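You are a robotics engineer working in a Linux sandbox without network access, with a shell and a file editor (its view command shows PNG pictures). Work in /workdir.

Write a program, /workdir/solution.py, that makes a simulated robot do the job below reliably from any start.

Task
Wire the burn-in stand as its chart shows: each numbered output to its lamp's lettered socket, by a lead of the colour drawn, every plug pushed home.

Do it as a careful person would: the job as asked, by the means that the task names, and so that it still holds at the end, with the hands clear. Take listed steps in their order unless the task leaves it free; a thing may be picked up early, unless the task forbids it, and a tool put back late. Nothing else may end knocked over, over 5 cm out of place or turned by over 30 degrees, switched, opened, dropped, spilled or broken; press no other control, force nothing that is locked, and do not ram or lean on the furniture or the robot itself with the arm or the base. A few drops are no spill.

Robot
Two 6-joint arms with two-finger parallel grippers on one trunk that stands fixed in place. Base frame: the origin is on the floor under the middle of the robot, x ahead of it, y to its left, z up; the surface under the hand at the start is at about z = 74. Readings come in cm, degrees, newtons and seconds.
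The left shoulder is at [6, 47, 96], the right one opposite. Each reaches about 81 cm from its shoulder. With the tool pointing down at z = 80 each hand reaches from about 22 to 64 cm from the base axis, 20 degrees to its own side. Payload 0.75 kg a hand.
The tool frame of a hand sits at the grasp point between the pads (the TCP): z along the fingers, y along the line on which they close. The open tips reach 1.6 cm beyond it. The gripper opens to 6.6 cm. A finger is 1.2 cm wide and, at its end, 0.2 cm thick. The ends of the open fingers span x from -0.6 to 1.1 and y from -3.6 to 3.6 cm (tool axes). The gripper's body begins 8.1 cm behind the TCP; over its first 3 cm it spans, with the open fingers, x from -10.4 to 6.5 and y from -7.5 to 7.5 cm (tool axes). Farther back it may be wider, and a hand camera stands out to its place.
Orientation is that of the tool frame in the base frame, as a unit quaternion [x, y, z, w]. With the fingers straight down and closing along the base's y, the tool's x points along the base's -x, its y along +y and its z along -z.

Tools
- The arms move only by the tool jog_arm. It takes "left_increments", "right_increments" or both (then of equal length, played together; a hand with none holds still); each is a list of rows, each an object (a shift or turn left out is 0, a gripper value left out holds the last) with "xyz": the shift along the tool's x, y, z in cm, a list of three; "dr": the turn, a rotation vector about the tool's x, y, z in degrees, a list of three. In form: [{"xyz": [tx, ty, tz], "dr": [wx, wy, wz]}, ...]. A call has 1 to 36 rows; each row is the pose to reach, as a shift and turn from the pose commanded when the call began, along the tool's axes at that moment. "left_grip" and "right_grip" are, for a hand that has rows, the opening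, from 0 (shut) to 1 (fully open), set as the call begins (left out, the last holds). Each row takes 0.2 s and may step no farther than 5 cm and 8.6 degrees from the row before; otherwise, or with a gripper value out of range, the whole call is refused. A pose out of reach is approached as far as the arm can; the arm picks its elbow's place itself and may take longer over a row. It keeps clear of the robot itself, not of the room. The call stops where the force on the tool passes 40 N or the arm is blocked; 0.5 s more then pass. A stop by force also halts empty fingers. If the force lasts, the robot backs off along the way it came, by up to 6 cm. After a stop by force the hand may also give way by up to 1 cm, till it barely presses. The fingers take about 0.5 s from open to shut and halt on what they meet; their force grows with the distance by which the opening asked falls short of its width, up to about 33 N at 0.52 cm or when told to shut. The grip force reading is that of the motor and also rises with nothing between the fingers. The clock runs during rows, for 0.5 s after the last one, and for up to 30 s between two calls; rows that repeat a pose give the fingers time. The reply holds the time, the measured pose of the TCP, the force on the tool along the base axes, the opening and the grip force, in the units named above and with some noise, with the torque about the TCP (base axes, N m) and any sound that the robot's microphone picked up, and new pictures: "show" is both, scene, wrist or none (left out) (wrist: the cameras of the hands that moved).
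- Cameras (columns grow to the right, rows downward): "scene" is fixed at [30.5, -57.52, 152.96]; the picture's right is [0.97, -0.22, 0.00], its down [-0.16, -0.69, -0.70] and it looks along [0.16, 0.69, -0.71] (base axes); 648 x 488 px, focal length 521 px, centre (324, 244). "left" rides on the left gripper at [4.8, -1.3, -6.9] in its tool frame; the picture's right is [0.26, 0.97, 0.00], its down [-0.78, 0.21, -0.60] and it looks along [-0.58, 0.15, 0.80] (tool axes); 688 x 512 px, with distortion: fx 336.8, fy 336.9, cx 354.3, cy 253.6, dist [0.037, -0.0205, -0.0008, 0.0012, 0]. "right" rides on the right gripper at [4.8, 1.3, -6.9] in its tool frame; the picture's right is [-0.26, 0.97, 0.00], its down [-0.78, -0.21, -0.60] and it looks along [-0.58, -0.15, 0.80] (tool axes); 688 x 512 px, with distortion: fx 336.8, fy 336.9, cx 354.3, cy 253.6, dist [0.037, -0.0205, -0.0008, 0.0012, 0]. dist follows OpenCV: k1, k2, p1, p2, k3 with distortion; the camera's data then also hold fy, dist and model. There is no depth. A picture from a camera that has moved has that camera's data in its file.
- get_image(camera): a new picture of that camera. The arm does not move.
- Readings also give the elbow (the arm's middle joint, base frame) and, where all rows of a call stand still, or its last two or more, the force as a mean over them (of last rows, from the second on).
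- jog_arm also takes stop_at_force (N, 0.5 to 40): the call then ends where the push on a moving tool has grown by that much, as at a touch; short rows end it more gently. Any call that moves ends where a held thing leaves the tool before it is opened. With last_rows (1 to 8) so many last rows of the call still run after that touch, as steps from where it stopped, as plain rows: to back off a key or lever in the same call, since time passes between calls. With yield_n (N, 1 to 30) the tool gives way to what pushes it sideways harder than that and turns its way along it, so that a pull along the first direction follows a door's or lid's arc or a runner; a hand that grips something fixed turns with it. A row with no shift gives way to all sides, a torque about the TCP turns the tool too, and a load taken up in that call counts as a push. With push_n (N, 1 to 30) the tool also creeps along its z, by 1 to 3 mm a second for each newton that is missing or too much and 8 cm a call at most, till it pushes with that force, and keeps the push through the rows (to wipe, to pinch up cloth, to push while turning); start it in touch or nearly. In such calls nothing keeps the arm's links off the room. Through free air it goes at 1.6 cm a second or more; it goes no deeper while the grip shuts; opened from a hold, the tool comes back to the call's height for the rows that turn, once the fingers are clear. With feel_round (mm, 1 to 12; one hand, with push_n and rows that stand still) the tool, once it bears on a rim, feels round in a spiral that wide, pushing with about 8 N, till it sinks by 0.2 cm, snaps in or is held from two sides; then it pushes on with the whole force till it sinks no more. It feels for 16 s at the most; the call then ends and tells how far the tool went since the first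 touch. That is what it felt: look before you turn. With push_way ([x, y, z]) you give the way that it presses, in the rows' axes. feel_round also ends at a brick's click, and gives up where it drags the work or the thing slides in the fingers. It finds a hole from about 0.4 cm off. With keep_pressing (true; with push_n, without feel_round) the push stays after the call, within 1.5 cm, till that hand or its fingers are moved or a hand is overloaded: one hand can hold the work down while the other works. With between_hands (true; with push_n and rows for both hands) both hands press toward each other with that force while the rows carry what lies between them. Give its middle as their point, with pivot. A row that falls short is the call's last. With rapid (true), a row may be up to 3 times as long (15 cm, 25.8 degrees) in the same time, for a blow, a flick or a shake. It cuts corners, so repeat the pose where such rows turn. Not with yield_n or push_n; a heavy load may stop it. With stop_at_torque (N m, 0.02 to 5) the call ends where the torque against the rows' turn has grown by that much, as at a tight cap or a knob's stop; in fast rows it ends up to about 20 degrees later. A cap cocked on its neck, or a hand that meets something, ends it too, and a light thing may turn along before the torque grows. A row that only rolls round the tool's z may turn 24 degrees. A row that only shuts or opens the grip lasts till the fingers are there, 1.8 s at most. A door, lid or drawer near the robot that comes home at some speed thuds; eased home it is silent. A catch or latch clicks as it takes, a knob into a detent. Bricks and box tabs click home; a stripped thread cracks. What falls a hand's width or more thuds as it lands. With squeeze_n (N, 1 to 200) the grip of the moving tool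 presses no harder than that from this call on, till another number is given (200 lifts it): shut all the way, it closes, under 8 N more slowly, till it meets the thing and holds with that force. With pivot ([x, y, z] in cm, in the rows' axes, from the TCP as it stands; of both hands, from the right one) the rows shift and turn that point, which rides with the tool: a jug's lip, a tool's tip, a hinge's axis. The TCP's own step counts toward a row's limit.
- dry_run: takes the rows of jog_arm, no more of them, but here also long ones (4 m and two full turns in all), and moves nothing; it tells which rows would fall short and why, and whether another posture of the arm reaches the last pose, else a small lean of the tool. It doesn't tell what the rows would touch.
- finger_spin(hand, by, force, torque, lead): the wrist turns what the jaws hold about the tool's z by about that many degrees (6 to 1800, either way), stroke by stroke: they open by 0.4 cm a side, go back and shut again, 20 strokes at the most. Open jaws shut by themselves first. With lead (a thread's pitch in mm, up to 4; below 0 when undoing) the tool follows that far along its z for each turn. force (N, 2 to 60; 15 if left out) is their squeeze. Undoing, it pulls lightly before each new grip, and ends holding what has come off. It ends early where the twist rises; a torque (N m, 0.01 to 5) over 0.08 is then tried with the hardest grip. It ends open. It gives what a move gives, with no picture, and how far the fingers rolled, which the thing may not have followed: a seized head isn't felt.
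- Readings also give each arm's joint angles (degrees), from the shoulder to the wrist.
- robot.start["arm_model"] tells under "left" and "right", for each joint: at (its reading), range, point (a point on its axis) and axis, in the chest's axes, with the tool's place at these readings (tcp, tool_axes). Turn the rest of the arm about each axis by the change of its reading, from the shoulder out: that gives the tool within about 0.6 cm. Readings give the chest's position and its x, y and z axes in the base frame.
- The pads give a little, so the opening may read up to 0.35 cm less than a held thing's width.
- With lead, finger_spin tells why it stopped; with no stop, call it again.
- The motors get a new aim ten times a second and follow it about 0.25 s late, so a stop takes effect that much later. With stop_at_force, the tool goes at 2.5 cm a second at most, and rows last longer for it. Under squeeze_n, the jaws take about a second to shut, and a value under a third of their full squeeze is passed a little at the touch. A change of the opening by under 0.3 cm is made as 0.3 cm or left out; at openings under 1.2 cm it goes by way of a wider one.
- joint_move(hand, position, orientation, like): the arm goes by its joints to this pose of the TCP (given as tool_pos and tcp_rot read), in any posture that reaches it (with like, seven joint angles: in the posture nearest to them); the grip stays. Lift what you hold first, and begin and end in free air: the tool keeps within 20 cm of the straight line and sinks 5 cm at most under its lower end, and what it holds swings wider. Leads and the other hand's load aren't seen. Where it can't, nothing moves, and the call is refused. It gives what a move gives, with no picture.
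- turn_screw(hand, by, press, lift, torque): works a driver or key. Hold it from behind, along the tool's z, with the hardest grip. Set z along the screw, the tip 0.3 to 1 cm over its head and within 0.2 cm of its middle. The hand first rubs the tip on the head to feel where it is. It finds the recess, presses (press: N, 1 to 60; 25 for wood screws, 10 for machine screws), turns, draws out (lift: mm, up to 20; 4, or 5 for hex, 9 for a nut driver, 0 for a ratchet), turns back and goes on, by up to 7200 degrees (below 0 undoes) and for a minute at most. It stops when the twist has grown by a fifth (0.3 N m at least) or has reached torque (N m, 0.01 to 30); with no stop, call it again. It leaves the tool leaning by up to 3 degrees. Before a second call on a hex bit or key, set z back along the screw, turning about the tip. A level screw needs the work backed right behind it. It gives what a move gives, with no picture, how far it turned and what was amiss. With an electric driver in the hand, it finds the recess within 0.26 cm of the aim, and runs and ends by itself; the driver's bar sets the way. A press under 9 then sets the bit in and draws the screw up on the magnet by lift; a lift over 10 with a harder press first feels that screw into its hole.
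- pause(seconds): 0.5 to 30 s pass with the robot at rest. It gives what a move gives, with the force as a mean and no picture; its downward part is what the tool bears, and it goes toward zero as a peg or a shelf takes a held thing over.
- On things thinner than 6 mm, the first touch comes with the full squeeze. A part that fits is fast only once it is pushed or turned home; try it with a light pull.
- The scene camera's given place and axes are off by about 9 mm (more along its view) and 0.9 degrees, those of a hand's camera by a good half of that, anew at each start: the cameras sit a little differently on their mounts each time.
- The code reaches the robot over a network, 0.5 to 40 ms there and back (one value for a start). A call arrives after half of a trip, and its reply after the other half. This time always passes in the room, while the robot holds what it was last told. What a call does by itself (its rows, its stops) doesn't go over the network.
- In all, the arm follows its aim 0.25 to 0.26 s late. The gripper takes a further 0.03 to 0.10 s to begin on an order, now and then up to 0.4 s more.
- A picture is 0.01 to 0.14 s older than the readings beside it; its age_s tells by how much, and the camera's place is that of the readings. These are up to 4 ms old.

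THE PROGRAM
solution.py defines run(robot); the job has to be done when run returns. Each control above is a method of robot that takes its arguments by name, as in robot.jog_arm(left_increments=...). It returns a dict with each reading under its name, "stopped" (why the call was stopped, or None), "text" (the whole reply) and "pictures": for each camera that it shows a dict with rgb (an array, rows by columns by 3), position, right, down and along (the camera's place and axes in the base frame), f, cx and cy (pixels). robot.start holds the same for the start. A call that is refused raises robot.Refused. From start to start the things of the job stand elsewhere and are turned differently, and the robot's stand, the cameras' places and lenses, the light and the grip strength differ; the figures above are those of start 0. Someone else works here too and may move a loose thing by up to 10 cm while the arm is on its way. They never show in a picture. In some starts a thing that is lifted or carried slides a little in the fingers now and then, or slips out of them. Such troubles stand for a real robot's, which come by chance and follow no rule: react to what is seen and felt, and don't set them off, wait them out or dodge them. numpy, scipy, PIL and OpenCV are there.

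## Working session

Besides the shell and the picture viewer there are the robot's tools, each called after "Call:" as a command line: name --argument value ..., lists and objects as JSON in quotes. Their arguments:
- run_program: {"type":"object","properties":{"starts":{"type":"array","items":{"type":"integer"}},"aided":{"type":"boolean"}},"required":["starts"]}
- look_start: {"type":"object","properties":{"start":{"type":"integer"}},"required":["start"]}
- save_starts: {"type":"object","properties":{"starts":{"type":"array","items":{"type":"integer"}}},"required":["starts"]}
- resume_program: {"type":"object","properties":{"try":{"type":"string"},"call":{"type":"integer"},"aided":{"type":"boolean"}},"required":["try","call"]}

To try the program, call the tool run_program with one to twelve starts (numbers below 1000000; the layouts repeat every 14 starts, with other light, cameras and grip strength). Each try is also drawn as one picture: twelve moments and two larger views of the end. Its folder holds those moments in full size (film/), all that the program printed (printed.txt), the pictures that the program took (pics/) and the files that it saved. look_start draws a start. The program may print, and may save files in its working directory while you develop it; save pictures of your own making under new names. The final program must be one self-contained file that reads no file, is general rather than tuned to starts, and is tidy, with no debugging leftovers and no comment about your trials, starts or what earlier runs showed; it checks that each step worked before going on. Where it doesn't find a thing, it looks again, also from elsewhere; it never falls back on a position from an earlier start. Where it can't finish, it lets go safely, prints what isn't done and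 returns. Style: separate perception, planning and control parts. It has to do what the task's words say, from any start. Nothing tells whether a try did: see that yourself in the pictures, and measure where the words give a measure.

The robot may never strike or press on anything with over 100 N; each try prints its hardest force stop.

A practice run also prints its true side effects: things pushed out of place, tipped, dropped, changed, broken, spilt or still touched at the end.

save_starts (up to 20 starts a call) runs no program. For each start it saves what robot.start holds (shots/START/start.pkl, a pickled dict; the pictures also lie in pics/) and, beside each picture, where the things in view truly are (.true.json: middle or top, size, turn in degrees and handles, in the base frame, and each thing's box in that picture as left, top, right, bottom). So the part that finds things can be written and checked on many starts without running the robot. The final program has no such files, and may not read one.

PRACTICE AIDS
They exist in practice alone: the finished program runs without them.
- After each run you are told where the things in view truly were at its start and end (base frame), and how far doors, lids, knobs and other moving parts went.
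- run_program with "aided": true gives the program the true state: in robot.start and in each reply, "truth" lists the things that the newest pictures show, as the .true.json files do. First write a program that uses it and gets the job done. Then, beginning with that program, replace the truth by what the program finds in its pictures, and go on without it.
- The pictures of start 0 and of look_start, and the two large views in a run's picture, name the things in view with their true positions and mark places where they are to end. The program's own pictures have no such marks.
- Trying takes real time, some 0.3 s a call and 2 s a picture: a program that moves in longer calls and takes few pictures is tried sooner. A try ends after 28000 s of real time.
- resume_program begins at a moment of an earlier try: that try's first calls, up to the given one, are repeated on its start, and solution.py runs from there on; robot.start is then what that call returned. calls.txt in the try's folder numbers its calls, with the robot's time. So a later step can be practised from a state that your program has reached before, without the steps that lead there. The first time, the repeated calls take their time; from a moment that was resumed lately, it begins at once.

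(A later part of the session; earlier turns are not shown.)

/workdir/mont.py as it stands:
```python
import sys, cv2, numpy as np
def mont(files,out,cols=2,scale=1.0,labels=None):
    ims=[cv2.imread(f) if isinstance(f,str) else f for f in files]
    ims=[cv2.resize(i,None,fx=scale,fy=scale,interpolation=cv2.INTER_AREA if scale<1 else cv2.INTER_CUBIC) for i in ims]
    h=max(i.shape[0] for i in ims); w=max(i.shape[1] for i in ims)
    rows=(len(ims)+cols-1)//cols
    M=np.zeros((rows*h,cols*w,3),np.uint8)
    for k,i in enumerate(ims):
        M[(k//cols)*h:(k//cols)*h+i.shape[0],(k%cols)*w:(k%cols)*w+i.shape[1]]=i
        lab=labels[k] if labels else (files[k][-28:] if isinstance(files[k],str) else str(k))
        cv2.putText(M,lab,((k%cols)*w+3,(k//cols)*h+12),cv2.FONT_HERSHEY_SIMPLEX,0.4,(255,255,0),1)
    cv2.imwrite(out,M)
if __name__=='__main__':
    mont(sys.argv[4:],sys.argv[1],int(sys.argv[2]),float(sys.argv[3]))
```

```bash
cd /workdir && cat src/e_arm.py && cat src/dev.py && cat lib.py
```

```text
# ---------------------------------------------------------------- control

class Setback(Exception):
    """A step did not work out; the job looks again and goes on from what it sees."""


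class Arm:
    """One arm, commanded by true poses: it makes up for joint offsets, friction and give."""

    # How far the command of a joint is ahead of its reading as it turns backward and forward.
    USUAL_LEADS = np.array([[-0.3, -1.6, -0.85, -0.4, -0.2, -0.3], [0.3, -0.4, 0.05, 0.3, 0.2, 0.3]])
    LEAD_RANGE = np.array([0.3, 0.8, 0.5, 0.6, 0.4, 0.5])
    # Newton metres for each degree that a joint gives.
    STIFFNESS = np.array([1.6, 4.6, 4.0, 1.3, 3.0, 1.0])

    def __init__(self, robot, side, calibration):
        self.robot, self.side, self.calibration = robot, side, calibration
        chest = pose(position=np.round(robot.start["chest position"], 1))
        self.chain = Chain(robot.start["arm_model"][side], chest)
        self.leads = self.USUAL_LEADS.copy()
        self.take(robot.start)
        self.command = self.read_angles.copy()
        self.in_step = False

    def take(self, reply):
        """Reads the arm's state, refining the coarse joint readings by the finer pose reading."""
        self.reply = reply
        coarse = np.array(reply[self.side + "_joint angles"], float)[self.chain.used]
        tool, jacobian = self.chain.jacobian(coarse)
        weights = np.r_[[1 / 0.01] * 3, [1 / 0.05] * 3]
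        system = np.vstack([jacobian * weights[:, None], np.eye(6) / 0.04])
        error = np.r_[difference(read_tool(reply, self.side), tool) * weights, np.zeros(6)]
        self.read_angles = coarse + np.linalg.lstsq(system, error, rcond=None)[0]

    @property
    def angles(self):
        return self.read_angles + self.calibration.offsets(self.side)

    @property
    def tool(self):
        return self.tool_at(self.angles)

    @property
    def lead(self):
        return self.command - self.read_angles

    @property
    def opening(self):
        return self.reply[self.side + "_width"]

    @property
    def force(self):
        return np.array(self.reply.get(self.side + "_mean force", self.reply[self.side + "_wrist_force"]), float)

    def tool_at(self, angles):
        return self.chain.forward(angles)[0] @ self.calibration.finger_shift(self.side)

    def solve(self, tool, seed):
        return self.chain.solve(tool @ inverse(self.calibration.finger_shift(self.side)), seed)

    def posture(self, tool):
        return self.chain.posture(tool @ inverse(self.calibration.finger_shift(self.side)))

    def jump(self, posture):
        """Goes to a posture by the joints. The goal is absolute, so the robot's command is known afterwards."""
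        command = posture - self.calibration.offsets(self.side) + self.USUAL_LEADS.mean(0)
        tool, like = self.chain.forward(command)[0], np.zeros(7)
        like[self.chain.used] = command
        try:
            self.take(self.robot.joint_move(hand=self.side, position=tool[:3, 3].tolist(), like=like.tolist(),
                                            orientation=Rotation.from_matrix(tool[:3, :3]).as_quat().tolist()))
        except self.robot.Refused as refusal:
            raise Setback(f"a move was refused: {refusal}") from refusal
        self.command, self.in_step = command, True
        self.check()

    def send(self, commands, opening=None, **options):
        """Plays joint commands, given as the motors read them, as the rows of one call."""
        origin = inverse(self.chain.forward(self.command)[0])
        steps = [origin @ self.chain.forward(command)[0] for command in commands]
        options[self.side + "_increments"] = [{"xyz": step[:3, 3].tolist(), "dr": rotvec(step).tolist()} for step in steps]
        if opening is not None:
            options[self.side + "_grip"] = float(np.clip(opening / FULL_OPENING, 0, 1))
        try:
            self.take(self.robot.jog_arm(**options))
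        except self.robot.Refused as refusal:
            raise Setback(f"a move was refused: {refusal}") from refusal
        self.command = np.array(commands[-1])
        self.check()

    def check(self):
        """Raises a setback if the arm is not following its command."""
        if self.reply["stopped"] or "out of reach" in self.reply["text"] or np.abs(self.lead).max() > 12:
            self.command, self.in_step = self.read_angles.copy(), False
            raise Setback("the arm was stopped on its way")

    def play(self, commands, hold=1, **options):
        """Sends commands in calls and rows of lawful length."""
        rows, previous = [], self.command
        for command in list(commands) + [commands[-1]] * hold:
            step = difference(self.chain.forward(command)[0], self.chain.forward(previous)[0])
            count = int(max(np.linalg.norm(step[:3]) / 4.2, np.linalg.norm(step[3:]) / 7.5, np.abs(command - previous).max() / 10)) + 1
            rows += [previous + (command - previous) * (n + 1) / count for n in range(count)]
            previous = command
        for first in range(0, len(rows), 36):
            last = first + 36 >= len(rows)
            self.send(rows[first:first + 36], **{name: value for name, value in options.items() if last or name != "show"})

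    def follow(self, path, free=True, **options):
        """Goes through postures, leading each joint in the way that it turns. A free move teaches the leads."""
        joints, offsets = np.arange(6), self.calibration.offsets(self.side)
        commands, previous, way = [], self.angles, np.zeros(6)
        for angles in path:
            turning = np.abs(angles - previous) > 0.04
            way, previous = np.where(turning, np.sign(angles - previous), way), np.where(turning, angles, previous)
            rest = np.clip(self.lead, *self.leads)
            commands.append(angles - offsets + np.where(way == 0, rest, self.leads[(way > 0).astype(int), joints]))
        self.play(commands, **options)
        if free:
            for joint in np.flatnonzero(way):
                self.leads[int(way[joint] > 0), joint] = self.lead[joint]
            self.leads = np.sort(np.clip(self.leads, self.USUAL_LEADS - self.LEAD_RANGE, self.USUAL_LEADS + self.LEAD_RANGE), 0)

    def move(self, *targets, pace=2.5, **options):
        """Takes the tool straight from pose to pose, easing in at the end."""
        start, path = self.tool, [self.angles]
        for target in targets:
            step = difference(target, start)
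            count = int(np.ceil(max(np.linalg.norm(step[:3]) / pace, np.linalg.norm(step[3:]) / (3 * pace), 1)))
            easing = [0.35, 0.1, 0] if target is targets[-1] else [0]
            for share in np.r_[np.arange(1, count), count - np.array(easing)] / count:
                path.append(self.solve(moved(start, step * share), path[-1]))
                if path[-1] is None:
                    raise Setback("a pose is out of reach")
            start = target
        self.follow(path[1:], **options)

    def swing(self, goal, **options):
        """Goes to a posture through free air: the wrist's joints turn evenly while the fingertips go straight."""
        if not self.in_step or self.angles[4] < 3:
            upright = self.posture(pose(hand_rotation(0, 5), self.tool[:3, 3]))
            self.jump(goal if upright is None else upright)
        start, origin = self.angles, self.tool[:3, 3]
        shift = self.tool_at(goal)[:3, 3] - origin
        count = int(max(np.linalg.norm(shift) / 3.5, np.abs(goal - start).max() / 8)) + 1
        path = []
        for share in np.r_[np.arange(1, count), count - np.array([0.35, 0.1])] / count:
            angles = start + share * (goal - start)
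            for _ in range(4):
                tool, jacobian = self.chain.jacobian(angles)
                miss, lever = origin + share * shift - tool[:3, 3], jacobian[:3, :3]
                angles[:3] += np.linalg.solve(lever.T @ lever + 0.003 * np.eye(3), lever.T @ miss)
                angles[2] = max(angles[2], 20)
            path.append(angles)
        self.follow(path + [goal], **options)

    def press(self, tool, force, lead, rows=4, **options):
        """Aims at a pose and bears on it with a force, by bending each joint as far as that force needs."""
        goal = self.solve(tool, self.angles)
        if goal is None:
            raise Setback("a pose is out of reach")
        torque = np.degrees(self.chain.jacobian(goal)[1][:3]).T @ force / 100
        command = goal - self.calibration.offsets(self.side) + lead + torque / self.STIFFNESS
        self.play([self.command + (command - self.command) * (n + 1) / rows for n in range(rows)], hold=2, **options)

    def relax(self):
        """Takes the command back to where the tool is, so that it presses on nothing."""
        self.press(self.tool, np.zeros(3), self.leads.mean(0), rows=2)

    def stay(self, rows=1, **options):
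        self.send([self.command] * rows, **options)

    def view(self):
        """The newest picture of this hand's camera."""
        view = HandView(self.reply, self.side, self.chain)
        self.calibration.aim(view)
        return view


import pickle, time
np.set_printoptions(precision=2,suppress=True,linewidth=200)
KEPT=[]
def note(*a):
    with open('notes.txt','a') as f: print(*a,file=f)
def keep(name,value):
    import copy; KEPT.append((name,copy.deepcopy(value)))
class Rec:
    """records all calls"""
    def __init__(s, robot):
        s._r=robot; s.start=robot.start; s.Refused=robot.Refused; s.log=[('start',{},s.strip(robot.start))]
    def strip(s,r):
        r=dict(r); r['pictures']={k:{a:b for a,b in p.items() if a!='rgb'} for k,p in r.get('pictures',{}).items()}; return r
    def __getattr__(s, name):
        f=getattr(s._r,name)
        def call(**kw):
            r=f(**kw); s.log.append((name,kw,s.strip(r)))
            if r.get('stopped'): note('   STOPPED',len(s.log)-1,r['stopped'][:150])
            if 'out of reach' in r.get('text',''): note('   REACH',len(s.log)-1,[l for l in r['text'].split('\n') if 'out of reach' in l])
            if r.get('heard') and r['heard']!='snap': note('   HEARD',len(s.log)-1,r['heard'])
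            return r
        return call
    def save(s):
        note('  -- t',s.log[-1][2]['time'],len(s.log),'cpu',time.process_time())
        pickle.dump(s.log,open('log.pkl','wb')); pickle.dump(KEPT,open('kept.pkl','wb'))
import sys,pickle,time,glob
for f in sorted(glob.glob('/workdir/src/[a-z]_*.py')): exec(compile(open(f).read(),f,'exec'))
from mont import mont
np.set_printoptions(precision=2,suppress=True,linewidth=190)
def note(*a): print(*a)
def keep(*a): pass
class LazyView(HandView):
    def __init__(s,*a):
        global colour_maps
        real=colour_maps; colour_maps=lambda rgb:None
        super().__init__(*a); colour_maps=real; del s.maps
    def __getattr__(s,n):
        if n=='maps': s.maps=colour_maps(s.rgb); return s.maps
        raise AttributeError(n)
def kept(run,name): return [v for n,v in pickle.load(open(f'/workdir/runs/{run}/kept.pkl','rb')) if n==name]
def load(run):
    log=pickle.load(open(f'/workdir/runs/{run}/log.pkl','rb'))
    st=log[0][2]
    ch={s:Chain(st['arm_model'][s],pose(np.eye(3),[0,0,96])) for s in SIDES}
    V=[]
    files={c:iter(sorted(glob.glob(f'/workdir/runs/{run}/pics/*_{c}.png'),key=lambda f:int(f.split('/')[-1].split('_')[0]))) for c in ('left','right','scene')}
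    for n,kw,r in log:
        for c,p in r.get('pictures',{}).items():
            if 'rgb' not in p: p['file']=next(files[c]); p['rgb']=cv2.imread(p['file'])[...,::-1]
    for i,(n,kw,r) in enumerate(log):
        for s in SIDES:
            if s in r.get('pictures',{}) and n!='get_image':
                v=LazyView(r,s,ch[s]); v.call=i; v.reply=r; V.append(v)
    return log,ch,V
def loadcal(run):
    log,ch,V=load(run)
    C=Calibration(); C.place,C.errors=pickle.load(open(f'/workdir/runs/{run}/cal.pkl','rb')) if run<'008' else kept(run,'cal')[0]
    for v in V: C.aim(v)
    return log,ch,V,C
def true_tool(r,s,ch,C):
    q=np.array(r[s+'_joint angles'])[ch[s].used]
    return ch[s].forward(q+C.offsets(s))[0]@C.finger_shift(s)
def truths(log):
    T={}
    for n,kw,r in log:
        for t in r.get('truth',[]):
            if 'plug' in t['name']: T[tuple(np.round(t['centre'][:2],0))]=t
    return list(T.values())
def truth_frame(t):
    F=pose(plug_rotation(t['yaw']+90),t['centre']); F[2,3]=74.65
    return F@pose(position=[0.8,0,0])
def topdown(views,z,x0=18,x1=60,y0=-55,y1=55,s=10):
    xs=np.arange(x1,x0,-1/s); ys=np.arange(y1,y0,-1/s)
    G=np.zeros((len(xs),len(ys),3)); G[...,0]=xs[:,None]; G[...,1]=ys[None]; G[...,2]=z
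    acc=np.zeros(G.shape); W=np.zeros(G.shape[:2])
    for v in views:
        w=v.sample(v.maps,G)[...,3]*(1/np.linalg.norm(G-v.pose[:3,3],axis=2))**6*1e8
        acc+=v.sample(v.rgb,G)*w[...,None]; W+=w
    im=np.clip(1.3*acc/(W[...,None]+1e-9),0,255).astype(np.uint8)[...,::-1].copy()
    px=lambda p:(int(round((y1-p[1])*s)),int(round((x1-p[0])*s)))
    return im,px,G
def surveys(run,which=None,y0=-60,y1=55,s=8):
    log,ch,V,C=loadcal(run); ims=[]
    for k,(call,n,plugs) in enumerate(kept(run,'survey')):
        if which is not None and k not in which: continue
        S=[v for v in V if v.call<call][-n:]
        im,px,G=topdown(S,75,x0=18,x1=58,y0=y0,y1=y1,s=s)
        for c,F,q,sock,cord,doubt in plugs:
            cv2.arrowedLine(im,px(F[:3,3]),px(apply(F,[3,0,0])),(255,255,255) if cord is not None else (255,0,255),1)
            if cord is not None: cv2.polylines(im,[np.array([px(p) for p in cord])],False,(255,128,0),1)
        cv2.putText(im,f'call {call}',(30,12),0,0.4,(255,255,255))
        ims.append(im)
    return ims
def pics(run,calls,out='tmp/m.png',cols=3,scale=0.66,crop=None,gain=1.4):
    log,ch,V=load(run); W=[v for v in V if v.call in calls]
    ims=[np.clip(v.rgb[::-1,::-1,::-1]*gain,0,255).astype(np.uint8) for v in W] if crop is None else [np.clip(v.rgb[crop[0]:crop[1],crop[2]:crop[3]][::-1,::-1,::-1]*gain,0,255).astype(np.uint8) for v in W]
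    mont(ims,out,cols,scale,[f'{v.call} {v.side}' for v in W])
def leads(run,side):
    """per call: read angles, command angles, joint torque from wrench"""
    log=pickle.load(open(f'/workdir/runs/{run}/log.pkl','rb'))
    class Rb: start=log[0][2]
    A=Arm(Rb,side,Calibration()); cmd=A.chain.forward(A.read_angles)[0]; out=[]; ok=True
    for i,(n,kw,r) in enumerate(log[1:],1):
        if side+'_increments' not in kw: continue
        A.take(r); row=kw[side+'_increments'][-1]
        cmd=cmd@pose(turn(row['dr']),row['xyz'])
        if r['stopped']: cmd=A.chain.forward(A.read_angles)[0]; ok=True
        elif 'push_n' in kw: ok=False
        q=A.chain.solve(cmd,A.read_angles)
        if q is None or not ok: continue
        J=A.chain.jacobian(A.read_angles)[1]
        tau=(np.degrees(J[:3])/100).T@np.array(r[side+'_wrist_force'])+J[3:].T@np.array(r[side+'_wrist_torque'])
        out.append((i,A.read_angles.copy(),q,tau,r))
    return out
def leads2(run,side):
    log=pickle.load(open(f'/workdir/runs/{run}/log.pkl','rb'))
    ch=Chain(log[0][2]['arm_model'][side],pose(np.eye(3),[0,0,96]))
    def rd(r):
        coarse=np.array(r[side+'_joint angles'],float)[ch.used]; tool,J=ch.jacobian(coarse)
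        w=np.r_[[100]*3,[20]*3]
        return coarse+np.linalg.lstsq(np.vstack([J*w[:,None],np.eye(6)/0.04]),np.r_[difference(read_tool(r,side),tool)*w,np.zeros(6)],rcond=None)[0]
    cmd=ch.forward(rd(log[0][2]))[0]; out=[]; ok=True
    for i,(n,kw,r) in enumerate(log[1:],1):
        if n=='joint_move' and kw['hand']==side:
            cmd=pose(Rotation.from_quat(kw['orientation']).as_matrix(),kw['position']); ok=True
        elif side+'_increments' in kw:
            row=kw[side+'_increments'][-1]; cmd=cmd@pose(turn(row['dr']),row['xyz'])
        else: continue
        qr=rd(r)
        if r['stopped']: cmd=ch.forward(qr)[0]; ok=True
        elif 'push_n' in kw: ok=False
        q=ch.solve(cmd,qr)
        if q is None or not ok: continue
        J=ch.jacobian(qr)[1]
        tau=(np.degrees(J[:3])/100).T@np.array(r.get(side+'_mean force',r[side+'_wrist_force']))+J[3:].T@np.array(r[side+'_wrist_torque'])
        out.append((i,qr,q,tau,r))
    return out
def scatter(series,title='',w=440,h=300,lines=False):
    im=np.full((h,w,3),255,np.uint8); X=np.concatenate([s[0] for s in series]); Y=np.concatenate([s[1] for s in series])
    x0,x1,y0,y1=X.min(),X.max()+1e-9,Y.min(),Y.max()+1e-9
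    px=lambda x,y:(int(40+(x-x0)/(x1-x0)*(w-55)),int(h-25-(y-y0)/(y1-y0)*(h-45)))
    for lo,hi,ax in((x0,x1,0),(y0,y1,1)):
        st=min([m*10.0**e for e in range(-3,4) for m in(1,2,5) if m*10.0**e>=(hi-lo)/8])
        for v in np.arange(np.ceil(lo/st),np.floor(hi/st)+1)*st:
            a,b=(px(v,y0),px(v,y1)) if ax==0 else (px(x0,v),px(x1,v))
            cv2.line(im,a,b,(150,150,150) if abs(v)<1e-9 else (225,225,225)); cv2.putText(im,'%g'%round(v,4),(a[0]-10,h-8) if ax==0 else (2,a[1]+4),0,0.35,(0,0,0))
    cols=[(255,0,0),(0,0,255),(0,150,0),(200,0,200),(0,160,200),(120,120,0),(0,0,0),(130,130,130)]
    for k,(xs,ys) in enumerate(series):
        for x,y in zip(xs,ys): cv2.circle(im,px(x,y),2,cols[k%8],-1)
        if lines: cv2.polylines(im,[np.array([px(x,y) for x,y in zip(xs,ys)])],False,cols[k%8],1)
    cv2.putText(im,title,(45,12),0,0.45,(0,0,0)); return im
```

```bash
cd /workdir && cat src/d_plan.py && (nohup sh -c 'while true; do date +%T; free -m | sed -n 2p; top -bn1 | sed -n 8,12p; sleep 60; done' > tmp/top.log 2>&1 &) 
```

```text
# ---------------------------------------------------------------- planning

STAND_OFF = 3.5
CARRY_HEIGHT = 10.5
LEANS = (28, 22, 35, 42, 16, 48)


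class Grip:
    """How the fingers take a plug: how far forward, how wide they open, and how much higher than usual."""

    def __init__(self, forward=0.0, opening=2.5, raised=0.0):
        self.forward, self.opening, self.raised = forward, opening, raised
        self.cost = abs(forward) + (2.5 - opening) + 3 * raised

    def tool(self, lean):
        """The tool's pose in the plug's frame; the fingertips end just above the plug's underside."""
        rotation = hand_rotation(0, lean)
        corner = FINGER_CORNERS[0] * [1, 0, 1]
        return pose(rotation, np.array([self.forward - 0.35, 0, 0.2 + self.raised - BODY_HALF[2]]) - rotation @ corner)

    def hindrance(self, balls):
        """How much the balls, given in the plug's frame, are in the way of the fingers as they come down and shut."""
        x, y, z, radius = balls[:, 0] - self.forward, np.abs(balls[:, 1]), balls[:, 2], balls[:, 3]
        margin = radius + 0.12
        rise = np.max([0 * x, 1.1 * (-0.35 - x - margin), 6 * (x - 0.6 - margin), 3 * (y - self.opening / 2 - 0.2 - margin)], 0)
        depth = z + radius - (0.2 + self.raised - BODY_HALF[2] + rise)
        return np.max(ramp(depth, -0.05, 0.2) * np.interp(rise, (0.6, 2.5, 6), (1, 0.2, 0)) * (y + margin > BODY_HALF[1]), initial=0)


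GRIPS = [Grip(forward, opening, raised) for raised in (0.0, 0.4) for opening in (2.5, 1.95) for forward in (0.0, 0.35, -0.45)]


def obstacles(plugs, frame):
    """Balls (place in a frame, and radius) that cover these plugs and their cords."""
    balls = [np.zeros((0, 4))]
    for plug in plugs:
        balls.append(np.column_stack([apply(plug.frame, np.outer([-1.8, -0.7, 0, 0.7, 1.9], [1, 0, 0])), [0.4, 0.7, 0.7, 0.7, 0.25]]))
        if plug.cord is not None:
            balls.append(cord_balls(plug.cord[:len(plug.cord) // 2 + 1]))
    balls = np.vstack(balls)
    return np.column_stack([apply(inverse(frame), balls[:, :3]), balls[:, 3]])


def cord_balls(cord):
    points = ndimage.zoom(cord, (3, 1), order=1)
    return np.column_stack([points, np.full(len(points), CORD_RADIUS)])


def crowding(plugs, frame, low, high):
    """How many balls of these plugs and cords reach into a box of a frame."""
    balls = obstacles(plugs, frame)
    return ((balls[:, :3] + balls[:, 3:] > low) & (balls[:, :3] - balls[:, 3:] < high)).all(1).sum()


def choose_grip(plugs, plug, failures):
    """The grip with the least in its way, and its cost. failures: places and grips that went wrong."""
    failed = [grip for place, grip in failures if np.linalg.norm(place - plug.centre) < 2.0]
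    balls = obstacles([other for other in plugs if other is not plug], levelled(plug.frame))
    costs = [grip.cost + 4 * grip.hindrance(balls) + 3 * failed.count(grip) + 1.5 * sum(other.raised == grip.raised for other in failed)
             for grip in GRIPS]
    return GRIPS[np.argmin(costs)], min(costs)


def seated_pose(stand, socket, gap=0.0):
    """A plug's pose before a socket, with this gap between its body and the stand."""
    return stand @ pose(position=socket_point(*socket) - [BODY_HALF[0] + gap, 0, 0])


def levelled(frame):
    """A plug's pose without its roll, which the fingers undo."""
    return pose(plug_rotation(heading_of(frame[:3, 0]), np.degrees(np.arcsin(frame[2, 0]))), frame[:3, 3])


def at_height(frame, height):
    return shifted(frame, [0, 0, height - frame[2, 3]])


def hand_clearance(stand, tool):
    """Height of the hand, less its fingers, above the table and the stand."""
    points = apply(inverse(stand) @ tool, HAND_POINTS)
    floor = np.full(len(points), -OUTPUT_HEIGHT)
    for front, height in STAND_PROFILE:
        floor[(points[:, 0] > front - 0.8) & (np.abs(points[:, 1]) < STAND_HALF_WIDTH + 1)] = height
    return (points[:, 2] - floor).min()


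def grasp_pose(stand, frame, grip, lean):
    """The tool's pose at a plug, kept off the table."""
    tool = frame @ grip.tool(lean)
    lowest = apply(tool, FINGER_CORNERS)[:, 2].min()
    return shifted(tool, [0, 0, max(0, stand[2, 3] - OUTPUT_HEIGHT + 0.2 + grip.raised - lowest)])


def approach_poses(grasp, frame):
    """Tool poses on the way down to a grasp on the plug with this frame."""
    back = -unit(frame[:3, 0] * [1, 1, 0])
    return [shifted(grasp, back * behind + [0, 0, above]) for behind, above in ((2, 13), (1.5, 4.5), (0, 1.7), (0, 0))]


def carry_poses(stand, start, end):
    """Plug poses of a carry: up, over the other leads, and down."""
    height = stand[2, 3] - OUTPUT_HEIGHT + CARRY_HEIGHT
    if np.linalg.norm((end - start)[:2, 3]) < 6:
        height = max(start[2, 3], end[2, 3]) + 2
    return [at_height(start, max(height, start[2, 3] + 1)), at_height(end, height), end]


def socket_way(others, stand, socket):
    """Plug poses from the clearest place to come down before a socket to the stand-off there."""
    ready = seated_pose(stand, socket, STAND_OFF)
    places = [(np.hypot(back, aside), ready @ pose(position=[-back, aside, 0])) for back in (0, 4) for aside in (0, -3.5, 3.5)]
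    _, down = min(places, key=lambda place: place[0] + crowding(others, place[1], [-2.3, -1.2, -0.7], [2.6, 1.2, CARRY_HEIGHT]))
    return [down, ready]


def route_cost(arm, stand, tools):
    """How awkward it is to take the tool straight from pose to pose, and the posture to start in; inf if it can't be done."""
    ends = [arm.posture(tools[0]), arm.posture(tools[-1])]
    if any(posture is None for posture in ends):
        return np.inf, None
    path = ends[:1]
    for start, end in zip(tools, tools[1:]):
        step = difference(end, start)
        count = int(max(np.linalg.norm(step[:3]) / 4, np.linalg.norm(step[3:]) / 8)) + 1
        for share in np.arange(1, count + 1) / count:
            tool = moved(start, step * share)
            path.append(arm.solve(tool, path[-1]))
            if path[-1] is None or arm.chain.margin(path[-1]) < 7 or path[-1][4] < 6 or path[-1][2] < 20 or hand_clearance(stand, tool) < 1.5:
                return np.inf, None
    path = np.array(path)
    return 0.15 * max(0, 14 - path[:, 4].min()) + 0.2 * max(0, 16 - path[-1, 4]) + 0.08 * max(0, 40 - path[:, 2].min()), path[0]


class Transfer:
    """A way to take one plug somewhere: the arm, its grip, lean and first posture, and the plug's poses at the end."""

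    def __init__(self, plug, way, arm, grip, lean, posture, cost):
        self.plug, self.way, self.arm, self.grip, self.lean, self.posture, self.cost = plug, way, arm, grip, lean, posture, cost
        self.socket = None


def plan_transfer(arms, stand, plug, grip, way, beyond=(), leans=LEANS):
    """The easiest transfer of a plug to the end of a way, from which the arm could also go beyond; or None."""
    best, frame = None, levelled(plug.frame)
    for lean, arm in itertools.product(leans, arms):
        lean_cost = 0.06 * abs(lean - LEANS[0])
        if best is not None and best.cost <= lean_cost + 0.2:
            continue
        grasp = grasp_pose(stand, frame, grip, lean)
        held = inverse(grasp) @ frame
        places = carry_poses(stand, frame, way[0]) + list(way[1:]) + list(beyond)
        cost, posture = route_cost(arm, stand, approach_poses(grasp, frame) + [place @ inverse(held) for place in places])
        if cost + lean_cost < (np.inf if best is None else best.cost):
            best = Transfer(plug, way, arm, grip, lean, posture, cost + lean_cost)
    return best


def plan_insertion(arms, stand, plug, grip, socket, way=None):
    way = way or [seated_pose(stand, socket, STAND_OFF)]
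    transfer = plan_transfer(arms, stand, plug, grip, way, [seated_pose(stand, socket, -0.5)])
    if transfer is not None:
        transfer.socket = socket
    return transfer


def resting_places(others, stand, near):
    """Poses for a plug on the table, the clearest and the nearest to a point first."""
    places = []
    for x, y in itertools.product(stand[0, 3] - np.array([8, 11, 14, 17, 20]), near[1] + np.arange(-20, 21, 2.5)):
        spot = np.array([x, y, stand[2, 3] - OUTPUT_HEIGHT + BODY_HALF[2] + 0.1])
        crowd = crowding(others, pose(position=spot), [-2.5, -2, -1], [2.5, 2, CARRY_HEIGHT])
        cost = 0.25 * np.linalg.norm((spot - near)[:2]) + min(0.5 * crowd, 4 + 0.1 * crowd)
        places += [(cost + 0.02 * abs(heading), pose(plug_rotation(heading), spot)) for heading in (0, -30, 30)]
    return [place for _, place in sorted(places, key=lambda place: place[0])]


def plan_relocation(arms, stand, others, plug, grip, socket):
    """A transfer of a plug to a place on the table from which it can be taken to its socket, or at least toward it."""
    best = None
    for rank, place in enumerate(resting_places(others, stand, seated_pose(stand, socket, 9)[:3, 3])):
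        too_far = plug.mate.socket is not None and np.linalg.norm(apply(place, [BOOT_END, 0, 0]) - plug.mate.tail) > CORD_LENGTH - 7
        if too_far or np.abs(difference(place, levelled(plug.frame)) / [3, 3, 3, 20, 20, 20]).max() < 1:
            continue
        if best is not None and best[0] < 0.05 * rank + 0.5:
            break
        transfer = plan_transfer(arms, stand, plug, grip, [place], leans=LEANS + (8, 0))
        if transfer is not None:
            onward = plan_insertion(arms, stand, Plug(plug.colour, place), GRIPS[0], socket)
            cost = 0.05 * rank + 0.3 * transfer.cost + (20 if onward is None else onward.cost)
            if best is None or cost < best[0]:
                best = cost, transfer


def crossing_cost(stand, plug, socket):
    """Grows as a plug's way to its socket passes over its own mate, which would put a kink in the cord."""
    leg = unit((plug.mate.centre - plug.cord[len(plug.cord) // 2]) * [1, 1, 0])
    own_side = np.cross([0, 0, 1], leg) * (1 if is_left_end(plug) else -1)
    return min(0.8 * max(0, 3 - (seated_pose(stand, socket, STAND_OFF)[:3, 3] - plug.mate.centre) @ own_side), 8)


def assign_leads(stand, lines, leads):
    """Pairs lines of the chart with leads of their colour, so that the leads travel little."""
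    pairs = []
    for colour in range(len(COLOURS)):
        own_lines, own_leads = [line for line in lines if line[2] == colour], [lead for lead in leads if lead.colour == colour]
        if own_lines and own_leads:
            wanted = [apply(stand, socket_point(0, output) + socket_point(1, lamp))[1] / 2 + stand[1, 3] / 2 for output, lamp, _ in own_lines]
            found = [(lead.centre[1] + lead.mate.centre[1]) / 2 for lead in own_leads]
            pairs += [(own_lines[i], own_leads[j]) for i, j in zip(*linear_sum_assignment(np.subtract.outer(wanted, found) ** 2))]
    return pairs


def order_cost(stand, line, lead, lines, leads):
    """How much it would hinder the rest to wire this line now: leads on top go first, and so do outputs under its cord."""
    low, high = sorted(line[:2])
    cost = 3.0 * min(lead.covered, 2) + 2.5 * sum(low < output < high for output, _, _ in lines) + 0.6 * low
    for other in leads:
        for plug in (other, other.mate) if other is not lead else ():
            x, y, _ = apply(inverse(stand), plug.centre)
            cost += 1.0 * (x > -14 and socket_point(0, high)[1] - 1 < y < socket_point(0, low)[1] + 1)
    return cost


def line_sockets(line):
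    return (0, line[0]), (1, line[1])


def same_lead(first, second, reach=3.0):
    """Whether two sightings may be of one lead."""
    shift = (first.centre + first.mate.centre - second.centre - second.mate.centre) / 2
    return first.colour == second.colour and np.linalg.norm(shift) < reach


def pin_miss(stand, socket, frame):
    """Where a plug's pin is, in the stand's axes, from where it is when the plug is home."""
    return apply(inverse(seated_pose(stand, socket)) @ frame, [PIN_TIP, 0, 0]) - [PIN_TIP, 0, 0]
```

Call:
run_program --starts '[0,2,3,6]'

```text
start 0: the program ran to its end; ended at 1374 s after 521 calls; force stops 0; side effects: none; picture: runs/010_start0/film.png
truly, at the start (base frame, cm): red lead middle [30.0, 19.2, 74.3]; red plug middle [39.2, 21.5, 74.6], turned -90.0 degrees; red plug middle [39.2, 16.9, 74.6], turned -90.0 degrees; yellow lead middle [26.1, 29.4, 74.3]; yellow plug middle [35.5, 31.0, 74.6], turned -94.0 degrees; yellow plug middle [35.2, 26.4, 74.6], turned -94.0 degrees; yellow lead middle [29.3, -17.2, 74.4]; yellow plug middle [38.4, -14.8, 74.7], turned -90.0 degrees; yellow plug middle [38.7, -19.5, 74.6], turned -91.0 degrees; red lead middle [28.6, 37.7, 74.3]; red plug middle [35.4, 44.4, 74.6], turned -59.0 degrees; red plug middle [37.7, 40.5, 74.6], turned -59.0 degrees; yellow lead middle [35.9, 14.0, 74.3]; yellow plug middle [45.5, 15.9, 74.6], turned -102.0 degrees; yellow plug middle [44.6, 11.4, 74.6], turned -102.0 degrees; red lead middle [33.3, 1.1, 74.3]
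truly, at the end (base frame, cm): red lead middle [30.0, 19.2, 74.3]; red plug middle [39.2, 21.5, 74.6], turned -90.0 degrees; red plug middle [39.2, 16.9, 74.6], turned -90.0 degrees; yellow lead middle [45.5, 35.1, 78.1]; yellow plug middle [55.1, 37.8, 82.7], turned -91.0 degrees; yellow plug middle [49.2, 28.7, 77.0], turned -89.0 degrees; yellow lead middle [29.3, -17.2, 74.4]; yellow plug middle [38.4, -14.8, 74.7], turned -90.0 degrees; yellow plug middle [38.7, -19.5, 74.6], turned -91.0 degrees; red lead middle [45.7, 27.5, 77.6]; red plug middle [49.2, 37.7, 77.0], turned -90.0 degrees; red plug middle [55.2, 19.8, 82.8], turned -91.0 degrees; yellow lead middle [44.0, 25.9, 78.8]; yellow plug middle [55.2, 28.7, 82.8], turned -89.0 degrees; yellow plug middle [49.2, 19.7, 77.0], turned -89.0 degrees; red lead middle [38.0, -6.3, 75.1]
7 seated 0 setbacks

start 2: the program ran to its end; ended at 1715 s after 646 calls; force stops 2, the hardest at 42 N; side effects: none; picture: runs/010_start2/film.png
truly, at the start (base frame, cm): red lead middle [27.9, 20.6, 74.6]; red plug middle [37.5, 20.4, 74.8], turned -103.0 degrees; red plug middle [36.0, 15.8, 74.6], turned -107.0 degrees; yellow lead middle [34.3, 26.0, 74.4]; yellow plug middle [42.5, 31.1, 74.6], turned -70.0 degrees; yellow plug middle [43.6, 26.6, 74.6], turned -72.0 degrees; yellow lead middle [32.7, -21.8, 74.3]; yellow plug middle [40.7, -16.9, 74.6], turned -73.0 degrees; yellow plug middle [42.3, -21.2, 74.6], turned -77.0 degrees; red lead middle [27.8, 34.3, 74.3]; red plug middle [35.1, 40.3, 74.6], turned -65.0 degrees; red plug middle [37.1, 36.2, 74.6], turned -65.0 degrees; yellow lead middle [36.2, 20.3, 74.4]; yellow plug middle [45.4, 21.4, 74.7], turned -99.0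 degrees; yellow plug middle [45.4, 16.8, 74.6], turned -98.0 degrees; red lead middle [36.3, 12.0, 74.3]
truly, at the end (base frame, cm): red lead middle [40.7, 7.5, 75.0]; red plug middle [49.2, 10.8, 77.0], turned -90.0 degrees; red plug middle [36.5, 14.7, 74.6], turned 44.0 degrees; yellow lead middle [45.1, 29.4, 77.1]; yellow plug middle [43.1, 38.9, 74.6], turned -151.0 degrees; yellow plug middle [49.2, 28.8, 77.0], turned -90.0 degrees; yellow lead middle [43.9, -18.6, 79.1]; yellow plug middle [55.2, -16.3, 82.8], turned -90.0 degrees; yellow plug middle [49.2, -25.2, 77.0], turned -90.0 degrees; red lead middle [45.2, 27.0, 78.2]; red plug middle [49.1, 37.7, 77.0], turned -88.0 degrees; red plug middle [55.2, 19.8, 82.8], turned -91.0 degrees; yellow lead middle [45.2, 30.5, 76.8]; yellow plug middle [50.8, 30.9, 80.6], turned -97.0 degrees; yellow plug middle [49.0, 19.8, 77.0], turned -92.0 degrees; red lead middle [44.7, -0.3, 79.3]
12 seated 12 setbacks

start 3: the program ran to its end; ended at 1826 s after 674 calls; force stops 0; side effects: none; picture: runs/010_start3/film.png
truly, at the start (base frame, cm): red lead middle [33.3, 16.0, 74.4]; red plug middle [40.4, 22.3, 74.6], turned -63.0 degrees; red plug middle [42.6, 18.3, 74.6], turned -62.0 degrees; yellow lead middle [29.1, 33.6, 74.3]; yellow plug middle [38.3, 31.4, 74.6], turned -117.0 degrees; yellow plug middle [36.2, 27.3, 74.6], turned -117.0 degrees; yellow lead middle [30.5, -16.2, 74.5]; yellow plug middle [40.0, -15.9, 74.6], turned -104.0 degrees; yellow plug middle [38.8, -21.2, 74.8], turned -109.0 degrees; red lead middle [26.6, 42.1, 74.3]; red plug middle [36.2, 41.8, 74.6], turned -106.0 degrees; red plug middle [34.9, 37.4, 74.6], turned -106.0 degrees;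 yellow lead middle [33.1, 11.9, 74.4]; yellow plug middle [42.3, 13.7, 74.7], turned -94.0 degrees; yellow plug middle [42.3, 9.1, 74.6], turned -93.0 degrees; red lead middle [27.5, -0.9, 74.5]
truly, at the end (base frame, cm): red lead middle [44.8, 0.8, 79.2]; red plug middle [55.2, -7.2, 82.8], turned 88.0 degrees; red plug middle [49.2, 10.7, 77.0], turned 90.0 degrees; yellow lead middle [45.5, 35.1, 77.9]; yellow plug middle [55.0, 37.7, 82.7], turned -90.0 degrees; yellow plug middle [49.2, 28.7, 77.0], turned -89.0 degrees; yellow lead middle [45.2, -17.7, 77.2]; yellow plug middle [55.1, -16.2, 82.8], turned -90.0 degrees; yellow plug middle [49.1, -25.2, 76.9], turned -90.0 degrees; red lead middle [45.8, 27.5, 77.5]; red plug middle [49.2, 37.8, 77.0], turned -83.0 degrees; red plug middle [55.2, 19.8, 82.8], turned -91.0 degrees; yellow lead middle [44.8, 26.1, 78.2]; yellow plug middle [55.2, 28.7, 82.8], turned -90.0 degrees; yellow plug middle [49.2, 19.7, 77.0], turned 91.0 degrees; red lead middle [37.7, -6.5, 77.5]
15 seated 7 setbacks

start 6: the program ran to its end; ended at 1627 s after 616 calls; force stops 0; side effects: none; picture: runs/010_start6/film.png
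truly, at the start (base frame, cm): red lead middle [30.0, 10.2, 74.3]; red plug middle [39.2, 8.0, 74.6], turned -119.0 degrees; red plug middle [37.1, 3.9, 74.6], turned -118.0 degrees; yellow lead middle [27.3, 16.1, 74.4]; yellow plug middle [36.9, 16.7, 74.6], turned -98.0 degrees; yellow plug middle [36.0, 12.2, 74.7], turned -101.0 degrees; yellow lead middle [34.9, -34.7, 74.4]; yellow plug middle [44.9, -31.9, 74.6], turned -86.0 degrees; yellow plug middle [43.3, -36.5, 74.6], turned -81.0 degrees; red lead middle [36.3, 24.8, 74.3]; red plug middle [42.2, 32.3, 74.6], turned -53.0 degrees; red plug middle [45.0, 28.6, 74.6], turned -53.0 degrees; yellow lead middle [34.5, 1.7, 74.3]; yellow plug middle [44.1, -0.1, 74.6], turned -121.0 degrees; yellow plug middle [41.7, -4.1, 74.6], turned -121.0 degrees; red lead middle [35.7, -18.7, 74.4]
truly, at the end (base frame, cm): red lead middle [44.7, -14.6, 79.0]; red plug middle [49.2, -4.3, 77.0], turned -89.0 degrees; red plug middle [55.1, -22.2, 82.8], turned -90.0 degrees; yellow lead middle [45.5, 20.1, 78.1]; yellow plug middle [55.1, 22.8, 82.7], turned -91.0 degrees; yellow plug middle [49.1, 13.7, 77.0], turned -90.0 degrees; yellow lead middle [44.3, -33.4, 78.0]; yellow plug middle [55.1, -31.3, 82.8], turned -90.0 degrees; yellow plug middle [49.2, -40.2, 77.0], turned -90.0 degrees; red lead middle [45.7, 12.6, 77.6]; red plug middle [49.0, 22.8, 77.0], turned -64.0 degrees; red plug middle [55.1, 4.8, 82.8], turned -92.0 degrees; yellow lead middle [43.9, 11.2, 79.1]; yellow plug middle [55.1, 13.8, 82.8], turned -90.0 degrees; yellow plug middle [49.2, 4.8, 77.1], turned -90.0 degrees; red lead middle [34.1, -6.1, 75.1]
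12 seated 4 setbacks
```

```bash
cd /workdir && tail -14 tmp/top.log; grep -v -E '^ (approach|half|down|shut|held|near|push|option)|^  --' runs/010_start0/notes.txt | cut -c1-330
```

```text
06:11:14
Mem:            3984         491        3283          13         438        3493
 3103 agent     20   0  634476 211856  59432 S   9.9   5.2   3:19.33 python3.13
 3100 agent     20   0   19952  16448   8768 S   5.0   0.4   0:02.98 python3.13
    1 root      10 -10   68504  16032  10072 S   0.0   0.4   0:28.69 process_a+
    2 root      20   0       0      0      0 S   0.0   0.0   0:00.00 kthreadd
    3 root      20   0       0      0      0 S   0.0   0.0   0:00.00 pool_work+
06:12:14
Mem:            3984         344        3417          13         452        3640
    1 root      10 -10   66536  14224  10072 S   0.0   0.3   0:28.90 process_a+
    2 root      20   0       0      0      0 S   0.0   0.0   0:00.00 kthreadd
    3 root      20   0       0      0      0 S   0.0   0.0   0:00.00 pool_work+
    4 root       0 -20       0      0      0 I   0.0   0.0   0:00.00 kworker/R+
    5 root       0 -20       0      0      0 I   0.0   0.0   0:00.00 kworker/R+
calibrated [9, 7, 5, 4, 5, 9, 6, 6, 8, 8, 3, 0, 4, 5, 7, 4, 5, 5] [0, 1, 2, 3, 4, 5, 6, 7] [51.27  5.98 76.91 -0.4 ] 0.47904805495207836
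chart [(0, 2, 0), (1, 0, 1), (2, 1, 1), (3, 5, 0), (4, 3, 1), (5, 4, 0), (6, 7, 0), (7, 6, 1)]
survey -37 49 14 loose 16 doubts [3, 4, 4, 4, 3, 4, 4, 3, 4, 5, 5, 4, 4, 4, 3, 4] [] leads  r44/0 y31/0 r21/0 y16/0 r5/0 y-6/2 y-15/0 r-20/0 t 84.6
LINE (1, 0, 1) [36.36 30.8  74.53]
survey 23 40 5 loose 8 doubts [3, 3, 4, 4, 4, None, 4, None] [] leads  r44/0 y31/0 r21/0 y16/0 r5/0 y-6/2 y-15/0 r-20/0 t 104.2
transfer yellow [35.96 26.21 74.71] -4 -> (0, 1) left lean 28 grip 0 cost 0.0 down [0. 0.] call 43
LINE (1, 0, 1) None
survey 20 45 5 loose 7 doubts [4, 4, 4, 6, 6, 6, 6] [((0, 1), None, 4)] leads  r44/0 r21/0 y16/0 r5/0 y-6/2 y-15/0 r-20/0 t 160.3
transfer yellow [37.58 32.65 74.64] 68 -> (1, 0) left lean 28 grip 0 cost 0.0 down [0. 0.] call 65
LINE (0, 2, 0) [36.31 44.28 74.56]
survey 16 47 6 loose 7 doubts [4, 4, 4, 4, 5, 5, None] [((0, 1), (1, 0), 4)] leads  r44/0 r21/0 y16/0 r5/0 y-6/2 y-15/0 r-20/0 t 217.8
transfer red [38.62 40.3  74.61] 30 -> (1, 2) left lean 28 grip 0 cost 0.0 down [0. 0.] call 88
LINE (0, 2, 0) None
survey 11 45 6 loose 7 doubts [4, 4, 5, 5, 4, None, None] [((0, 1), (1, 0), 5), ((1, 2), None, 4)] leads  r21/0 y16/0 r5/0 y-6/2 y-15/0 r-20/0 t 287.7
transfer red [37.8  38.91 74.77] 114 -> (0, 0) left lean 22 grip 1 cost 0.4 down [-0.02 -3.5 ] call 116
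LINE (2, 1, 1) [46.34 15.64 74.63]
survey 8 31 5 loose 6 doubts [4, 4, 5, 4, 4, 5] [((0, 1), (1, 0), 8), ((0, 0), (1, 2), 5)] leads  r21/0 y16/0 r5/0 y-6/2 y-15/0 r-20/0 t 349.1
transfer yellow [46.34 15.63 74.66] -12 -> (1, 1) left lean 28 grip 0 cost 0.0 down [0. 0.] call 140
LINE (2, 1, 1) None
survey 11 36 5 loose 5 doubts [4, 4, None, None, 4] [((0, 1), (1, 0), 7), ((0, 0), (1, 2), 6), ((1, 1), None, 4)] leads  r21/0 r5/0 y-6/2 y-15/0 r-20/0 t 407.2
transfer yellow [46.9  11.87 74.62] -83 -> (0, 2) left lean 22 grip 0 cost 0.4 down [0. 0.] call 163
LINE (5, 4, 0) [42.87  4.57 74.53]
survey -11 8 5 loose 10 doubts [4, 4, 6, 4, 4, None, 6, 4, 4, None] [((1, 2), None, None), ((0, 2), None, None)] leads  r21/0 r5/0 y-6/2 y-15/0 r-20/0 t 468.0
transfer red [43.51  0.05 74.79] 9 -> (0, 5) right lean 28 grip 0 cost 0.0 down [0. 0.] call 186
LINE (5, 4, 0) None
survey -16 9 5 loose 10 doubts [5, 5, 5, 4, 5, 5, 5, 4, 4, None] [((1, 2), None, None), ((0, 2), None, None), ((0, 5), None, 4)] leads  r21/0 y-6/2 y-15/0 r-20/0 t 529.9
transfer red [43.44  4.12 74.65] 41 -> ('REST', array([43.27,  1.51, 74.66]), 0) right lean 28 grip 0 cost 0.0 down [0. 0.] call 210
LINE (5, 4, 0) None
survey -16 9 5 loose 10 doubts [4, 5, 4, 5, 5, 4, 5, 5, 5, None] [((1, 2), None, None), ((0, 2), None, None), ((0, 5), None, 4)] leads  r21/0 y-6/2 y-15/0 r-20/0 t 573.2
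transfer red [43.76  1.35 74.66] 33 -> ('REST', array([43.27,  1.51, 74.66]), 0) right lean 28 grip 0 cost 0.0 down [0. 0.] call 226
LINE (5, 4, 0) None
survey -16 9 5 loose 10 doubts [4, None, 4, 4, 4, None, 4, 4, 4, None] [((1, 2), None, None), ((0, 2), None, None), ((0, 5), None, 4)] leads  r21/0 y-6/2 y-15/0 r-20/0 t 616.1
transfer red [43.74  1.63 74.6 ] 33 -> ('REST', array([43.27,  1.51, 74.66]), 0) right lean 28 grip 0 cost 0.0 down [0. 0.] call 242
LINE (5, 4, 0) None
survey -16 9 5 loose 11 doubts [4, 5, 4, None, 5, None, 4, 4, 4, None, None] [((1, 2), None, None), ((0, 2), None, None), ((0, 5), None, 4)] leads  r21/0 y-6/2 y-15/0 r-20/0 t 659.5
transfer red [43.56  2.23 74.64] 32 -> ('REST', array([43.27,  1.51, 74.66]), 0) right lean 28 grip 0 cost 0.0 down [0. 0.] call 258
LINE (5, 4, 0) None
survey -16 9 5 loose 11 doubts [5, 5, None, 4, 5, 5, 5, None, 5, None, None] [((1, 2), None, None), ((0, 2), None, None), ((0, 5), None, 4)] leads  r21/0 y-6/2 y-15/0 r-20/0 t 702.9
transfer red [43.58  1.7  74.63] 33 -> ('REST', array([43.27,  1.51, 74.66]), 0) right lean 28 grip 0 cost 0.0 down [0. 0.] call 274
LINE (5, 4, 0) None
survey -16 9 5 loose 10 doubts [4, 5, None, None, 4, 5, 4, 4, 4, None] [((1, 2), None, None), ((0, 2), None, None), ((0, 5), None, 4)] leads  r21/0 y-6/2 y-15/0 r-20/0 t 747.0
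transfer red [43.52  1.62 74.69] 32 -> ('REST', array([43.27,  1.51, 74.66]), 0) right lean 28 grip 0 cost 0.0 down [0. 0.] call 290
LINE (5, 4, 0) None
survey -16 9 5 loose 11 doubts [4, 4, 4, 5, 5, 5, 5, 4, 4, None, None] [((1, 2), None, None), ((0, 2), None, None), ((0, 5), None, 4)] leads  r21/0 y-6/2 y-15/0 r-20/0 t 790.5
transfer red [43.64  1.7  74.73] 31 -> ('REST', array([43.27,  1.51, 74.66]), 0) right lean 28 grip 0 cost 0.0 down [0. 0.] call 306
LINE (5, 4, 0) None
survey -16 9 5 loose 10 doubts [4, 4, 5, 5, 5, 4, 5, 5, 5, None] [((1, 2), None, None), ((0, 2), None, None), ((0, 5), None, 4)] leads  r21/0 y-6/2 y-15/0 r-20/0 t 833.2
transfer red [43.95  1.72 74.64] 30 -> ('REST', array([43.27,  1.51, 74.66]), 0) right lean 28 grip 0 cost 0.0 down [0. 0.] call 322
LINE (5, 4, 0) None
survey -16 9 5 loose 10 doubts [4, 5, 4, 5, 5, 4, 4, 5, 4, None] [((1, 2), None, None), ((0, 2), None, None), ((0, 5), None, 4)] leads  r21/0 y-6/2 y-15/0 r-20/0 t 876.0
transfer red [43.61  1.76 74.65] 32 -> ('REST', array([43.27,  1.51, 74.66]), 0) right lean 28 grip 0 cost 0.0 down [0. 0.] call 338
LINE (5, 4, 0) None
survey -16 9 5 loose 10 doubts [4, 4, 5, 5, 4, 5, 5, 5, 5, None] [((1, 2), None, None), ((0, 2), None, None), ((0, 5), None, 4)] leads  r21/0 y-6/2 y-15/0 r-20/0 t 919.5
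transfer red [43.68  1.54 74.63] 33 -> ('REST', array([43.27,  1.51, 74.66]), 0) right lean 28 grip 0 cost 0.0 down [0. 0.] call 354
LINE (5, 4, 0) None
survey -16 9 5 loose 11 doubts [4, 4, 6, 5, 4, 6, 5, 5, 5, None, None] [((1, 2), None, None), ((0, 2), None, None), ((0, 5), None, 4)] leads  r21/0 y-6/2 y-15/0 r-20/0 t 962.4
transfer red [43.76  1.82 74.71] 30 -> ('REST', array([43.27,  1.51, 74.66]), 0) right lean 28 grip 0 cost 0.0 down [0. 0.] call 370
LINE (5, 4, 0) None
survey -16 9 5 loose 10 doubts [4, 5, 5, 4, 5, 4, 5, 4, 4, None] [((1, 2), None, None), ((0, 2), None, None), ((0, 5), None, 4)] leads  r21/0 y-6/2 y-15/0 r-20/0 t 1005.1
transfer red [43.91  1.36 74.61] 31 -> ('REST', array([43.27,  1.51, 74.66]), 0) right lean 28 grip 0 cost 0.0 down [0. 0.] call 386
LINE (5, 4, 0) None
survey -16 9 5 loose 9 doubts [5, 4, 5, 5, 5, 5, 5, 4, 4] [((1, 2), None, None), ((0, 2), None, None), ((0, 5), None, 4)] leads  r21/0 y-6/2 y-15/0 r-20/0 t 1047.7
transfer red [43.86  1.97 74.64] 32 -> ('REST', array([43.27,  1.51, 74.66]), 0) right lean 28 grip 0 cost 0.0 down [0. 0.] call 402
LINE (5, 4, 0) None
survey -16 9 5 loose 10 doubts [4, 4, 5, 5, 5, 4, 5, 4, 4, None] [((1, 2), None, None), ((0, 2), None, None), ((0, 5), None, 4)] leads  r21/0 y-6/2 y-15/0 r-20/0 t 1090.0
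transfer red [43.77  1.61 74.61] 30 -> ('REST', array([43.27,  1.51, 74.66]), 0) right lean 28 grip 0 cost 0.0 down [0. 0.] call 418
LINE (5, 4, 0) None
survey -16 9 5 loose 10 doubts [5, 5, 4, 4, 5, 4, 5, 4, 4, None] [((1, 2), None, None), ((0, 2), None, None), ((0, 5), None, 4)] leads  r21/0 y-6/2 y-15/0 r-20/0 t 1132.8
transfer red [43.52  1.76 74.66] 32 -> ('REST', array([43.27,  1.51, 74.66]), 0) right lean 28 grip 0 cost 0.0 down [0. 0.] call 434
LINE (5, 4, 0) None
survey -16 9 5 loose 10 doubts [4, 4, 6, 5, 4, 5, 6, 4, 4, None] [((1, 2), None, None), ((0, 2), None, None), ((0, 5), None, 4)] leads  r21/0 y-6/2 y-15/0 r-20/0 t 1175.7
transfer red [43.51  1.96 74.66] 31 -> ('REST', array([43.27,  1.51, 74.66]), 0) right lean 28 grip 0 cost 0.0 down [0. 0.] call 450
LINE (5, 4, 0) None
survey -16 9 5 loose 10 doubts [4, 4, None, 5, 5, 4, None, 5, 5, None] [((1, 2), None, None), ((0, 2), None, None), ((0, 5), None, 4)] leads  r21/0 y-6/2 y-15/0 r-20/0 t 1218.8
transfer red [43.8   1.47 74.71] 29 -> ('REST', array([43.27,  1.51, 74.66]), 0) right lean 28 grip 0 cost 0.0 down [0. 0.] call 466
LINE (5, 4, 0) None
survey -16 9 5 loose 10 doubts [4, 4, 5, 5, 4, 5, 5, 5, 5, None] [((1, 2), None, None), ((0, 2), None, None), ((0, 5), None, 4)] leads  r21/0 y-6/0 y-15/1 r-20/0 t 1262.1
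transfer red [43.45  1.72 74.64] 32 -> ('REST', array([43.27,  1.51, 74.66]), 0) right lean 28 grip 0 cost 0.0 down [0. 0.] call 482
LINE (5, 4, 0) None
survey -16 9 5 loose 9 doubts [4, 5, 5, 4, 4, 5, 4, 5, 4] [((1, 2), None, None), ((0, 2), None, None), ((0, 5), None, 4)] leads  r21/0 y-6/2 y-15/0 r-20/0 t 1305.4
transfer red [43.44  1.75 74.6 ] 32 -> ('REST', array([43.27,  1.51, 74.66]), 0) right lean 28 grip 0 cost 0.0 down [0. 0.] call 498
survey -29 41 12 loose 9 doubts [4, 4, 4, 4, 4, 4, 4, 4, 4] [((0, 1), (1, 0), 7), ((0, 0), (1, 2), 5), ((0, 2), (1, 1), 5), ((0, 5), None, 4)] leads  r21/0 y-6/2 y-15/0 r-20/0 t 1362.1
```

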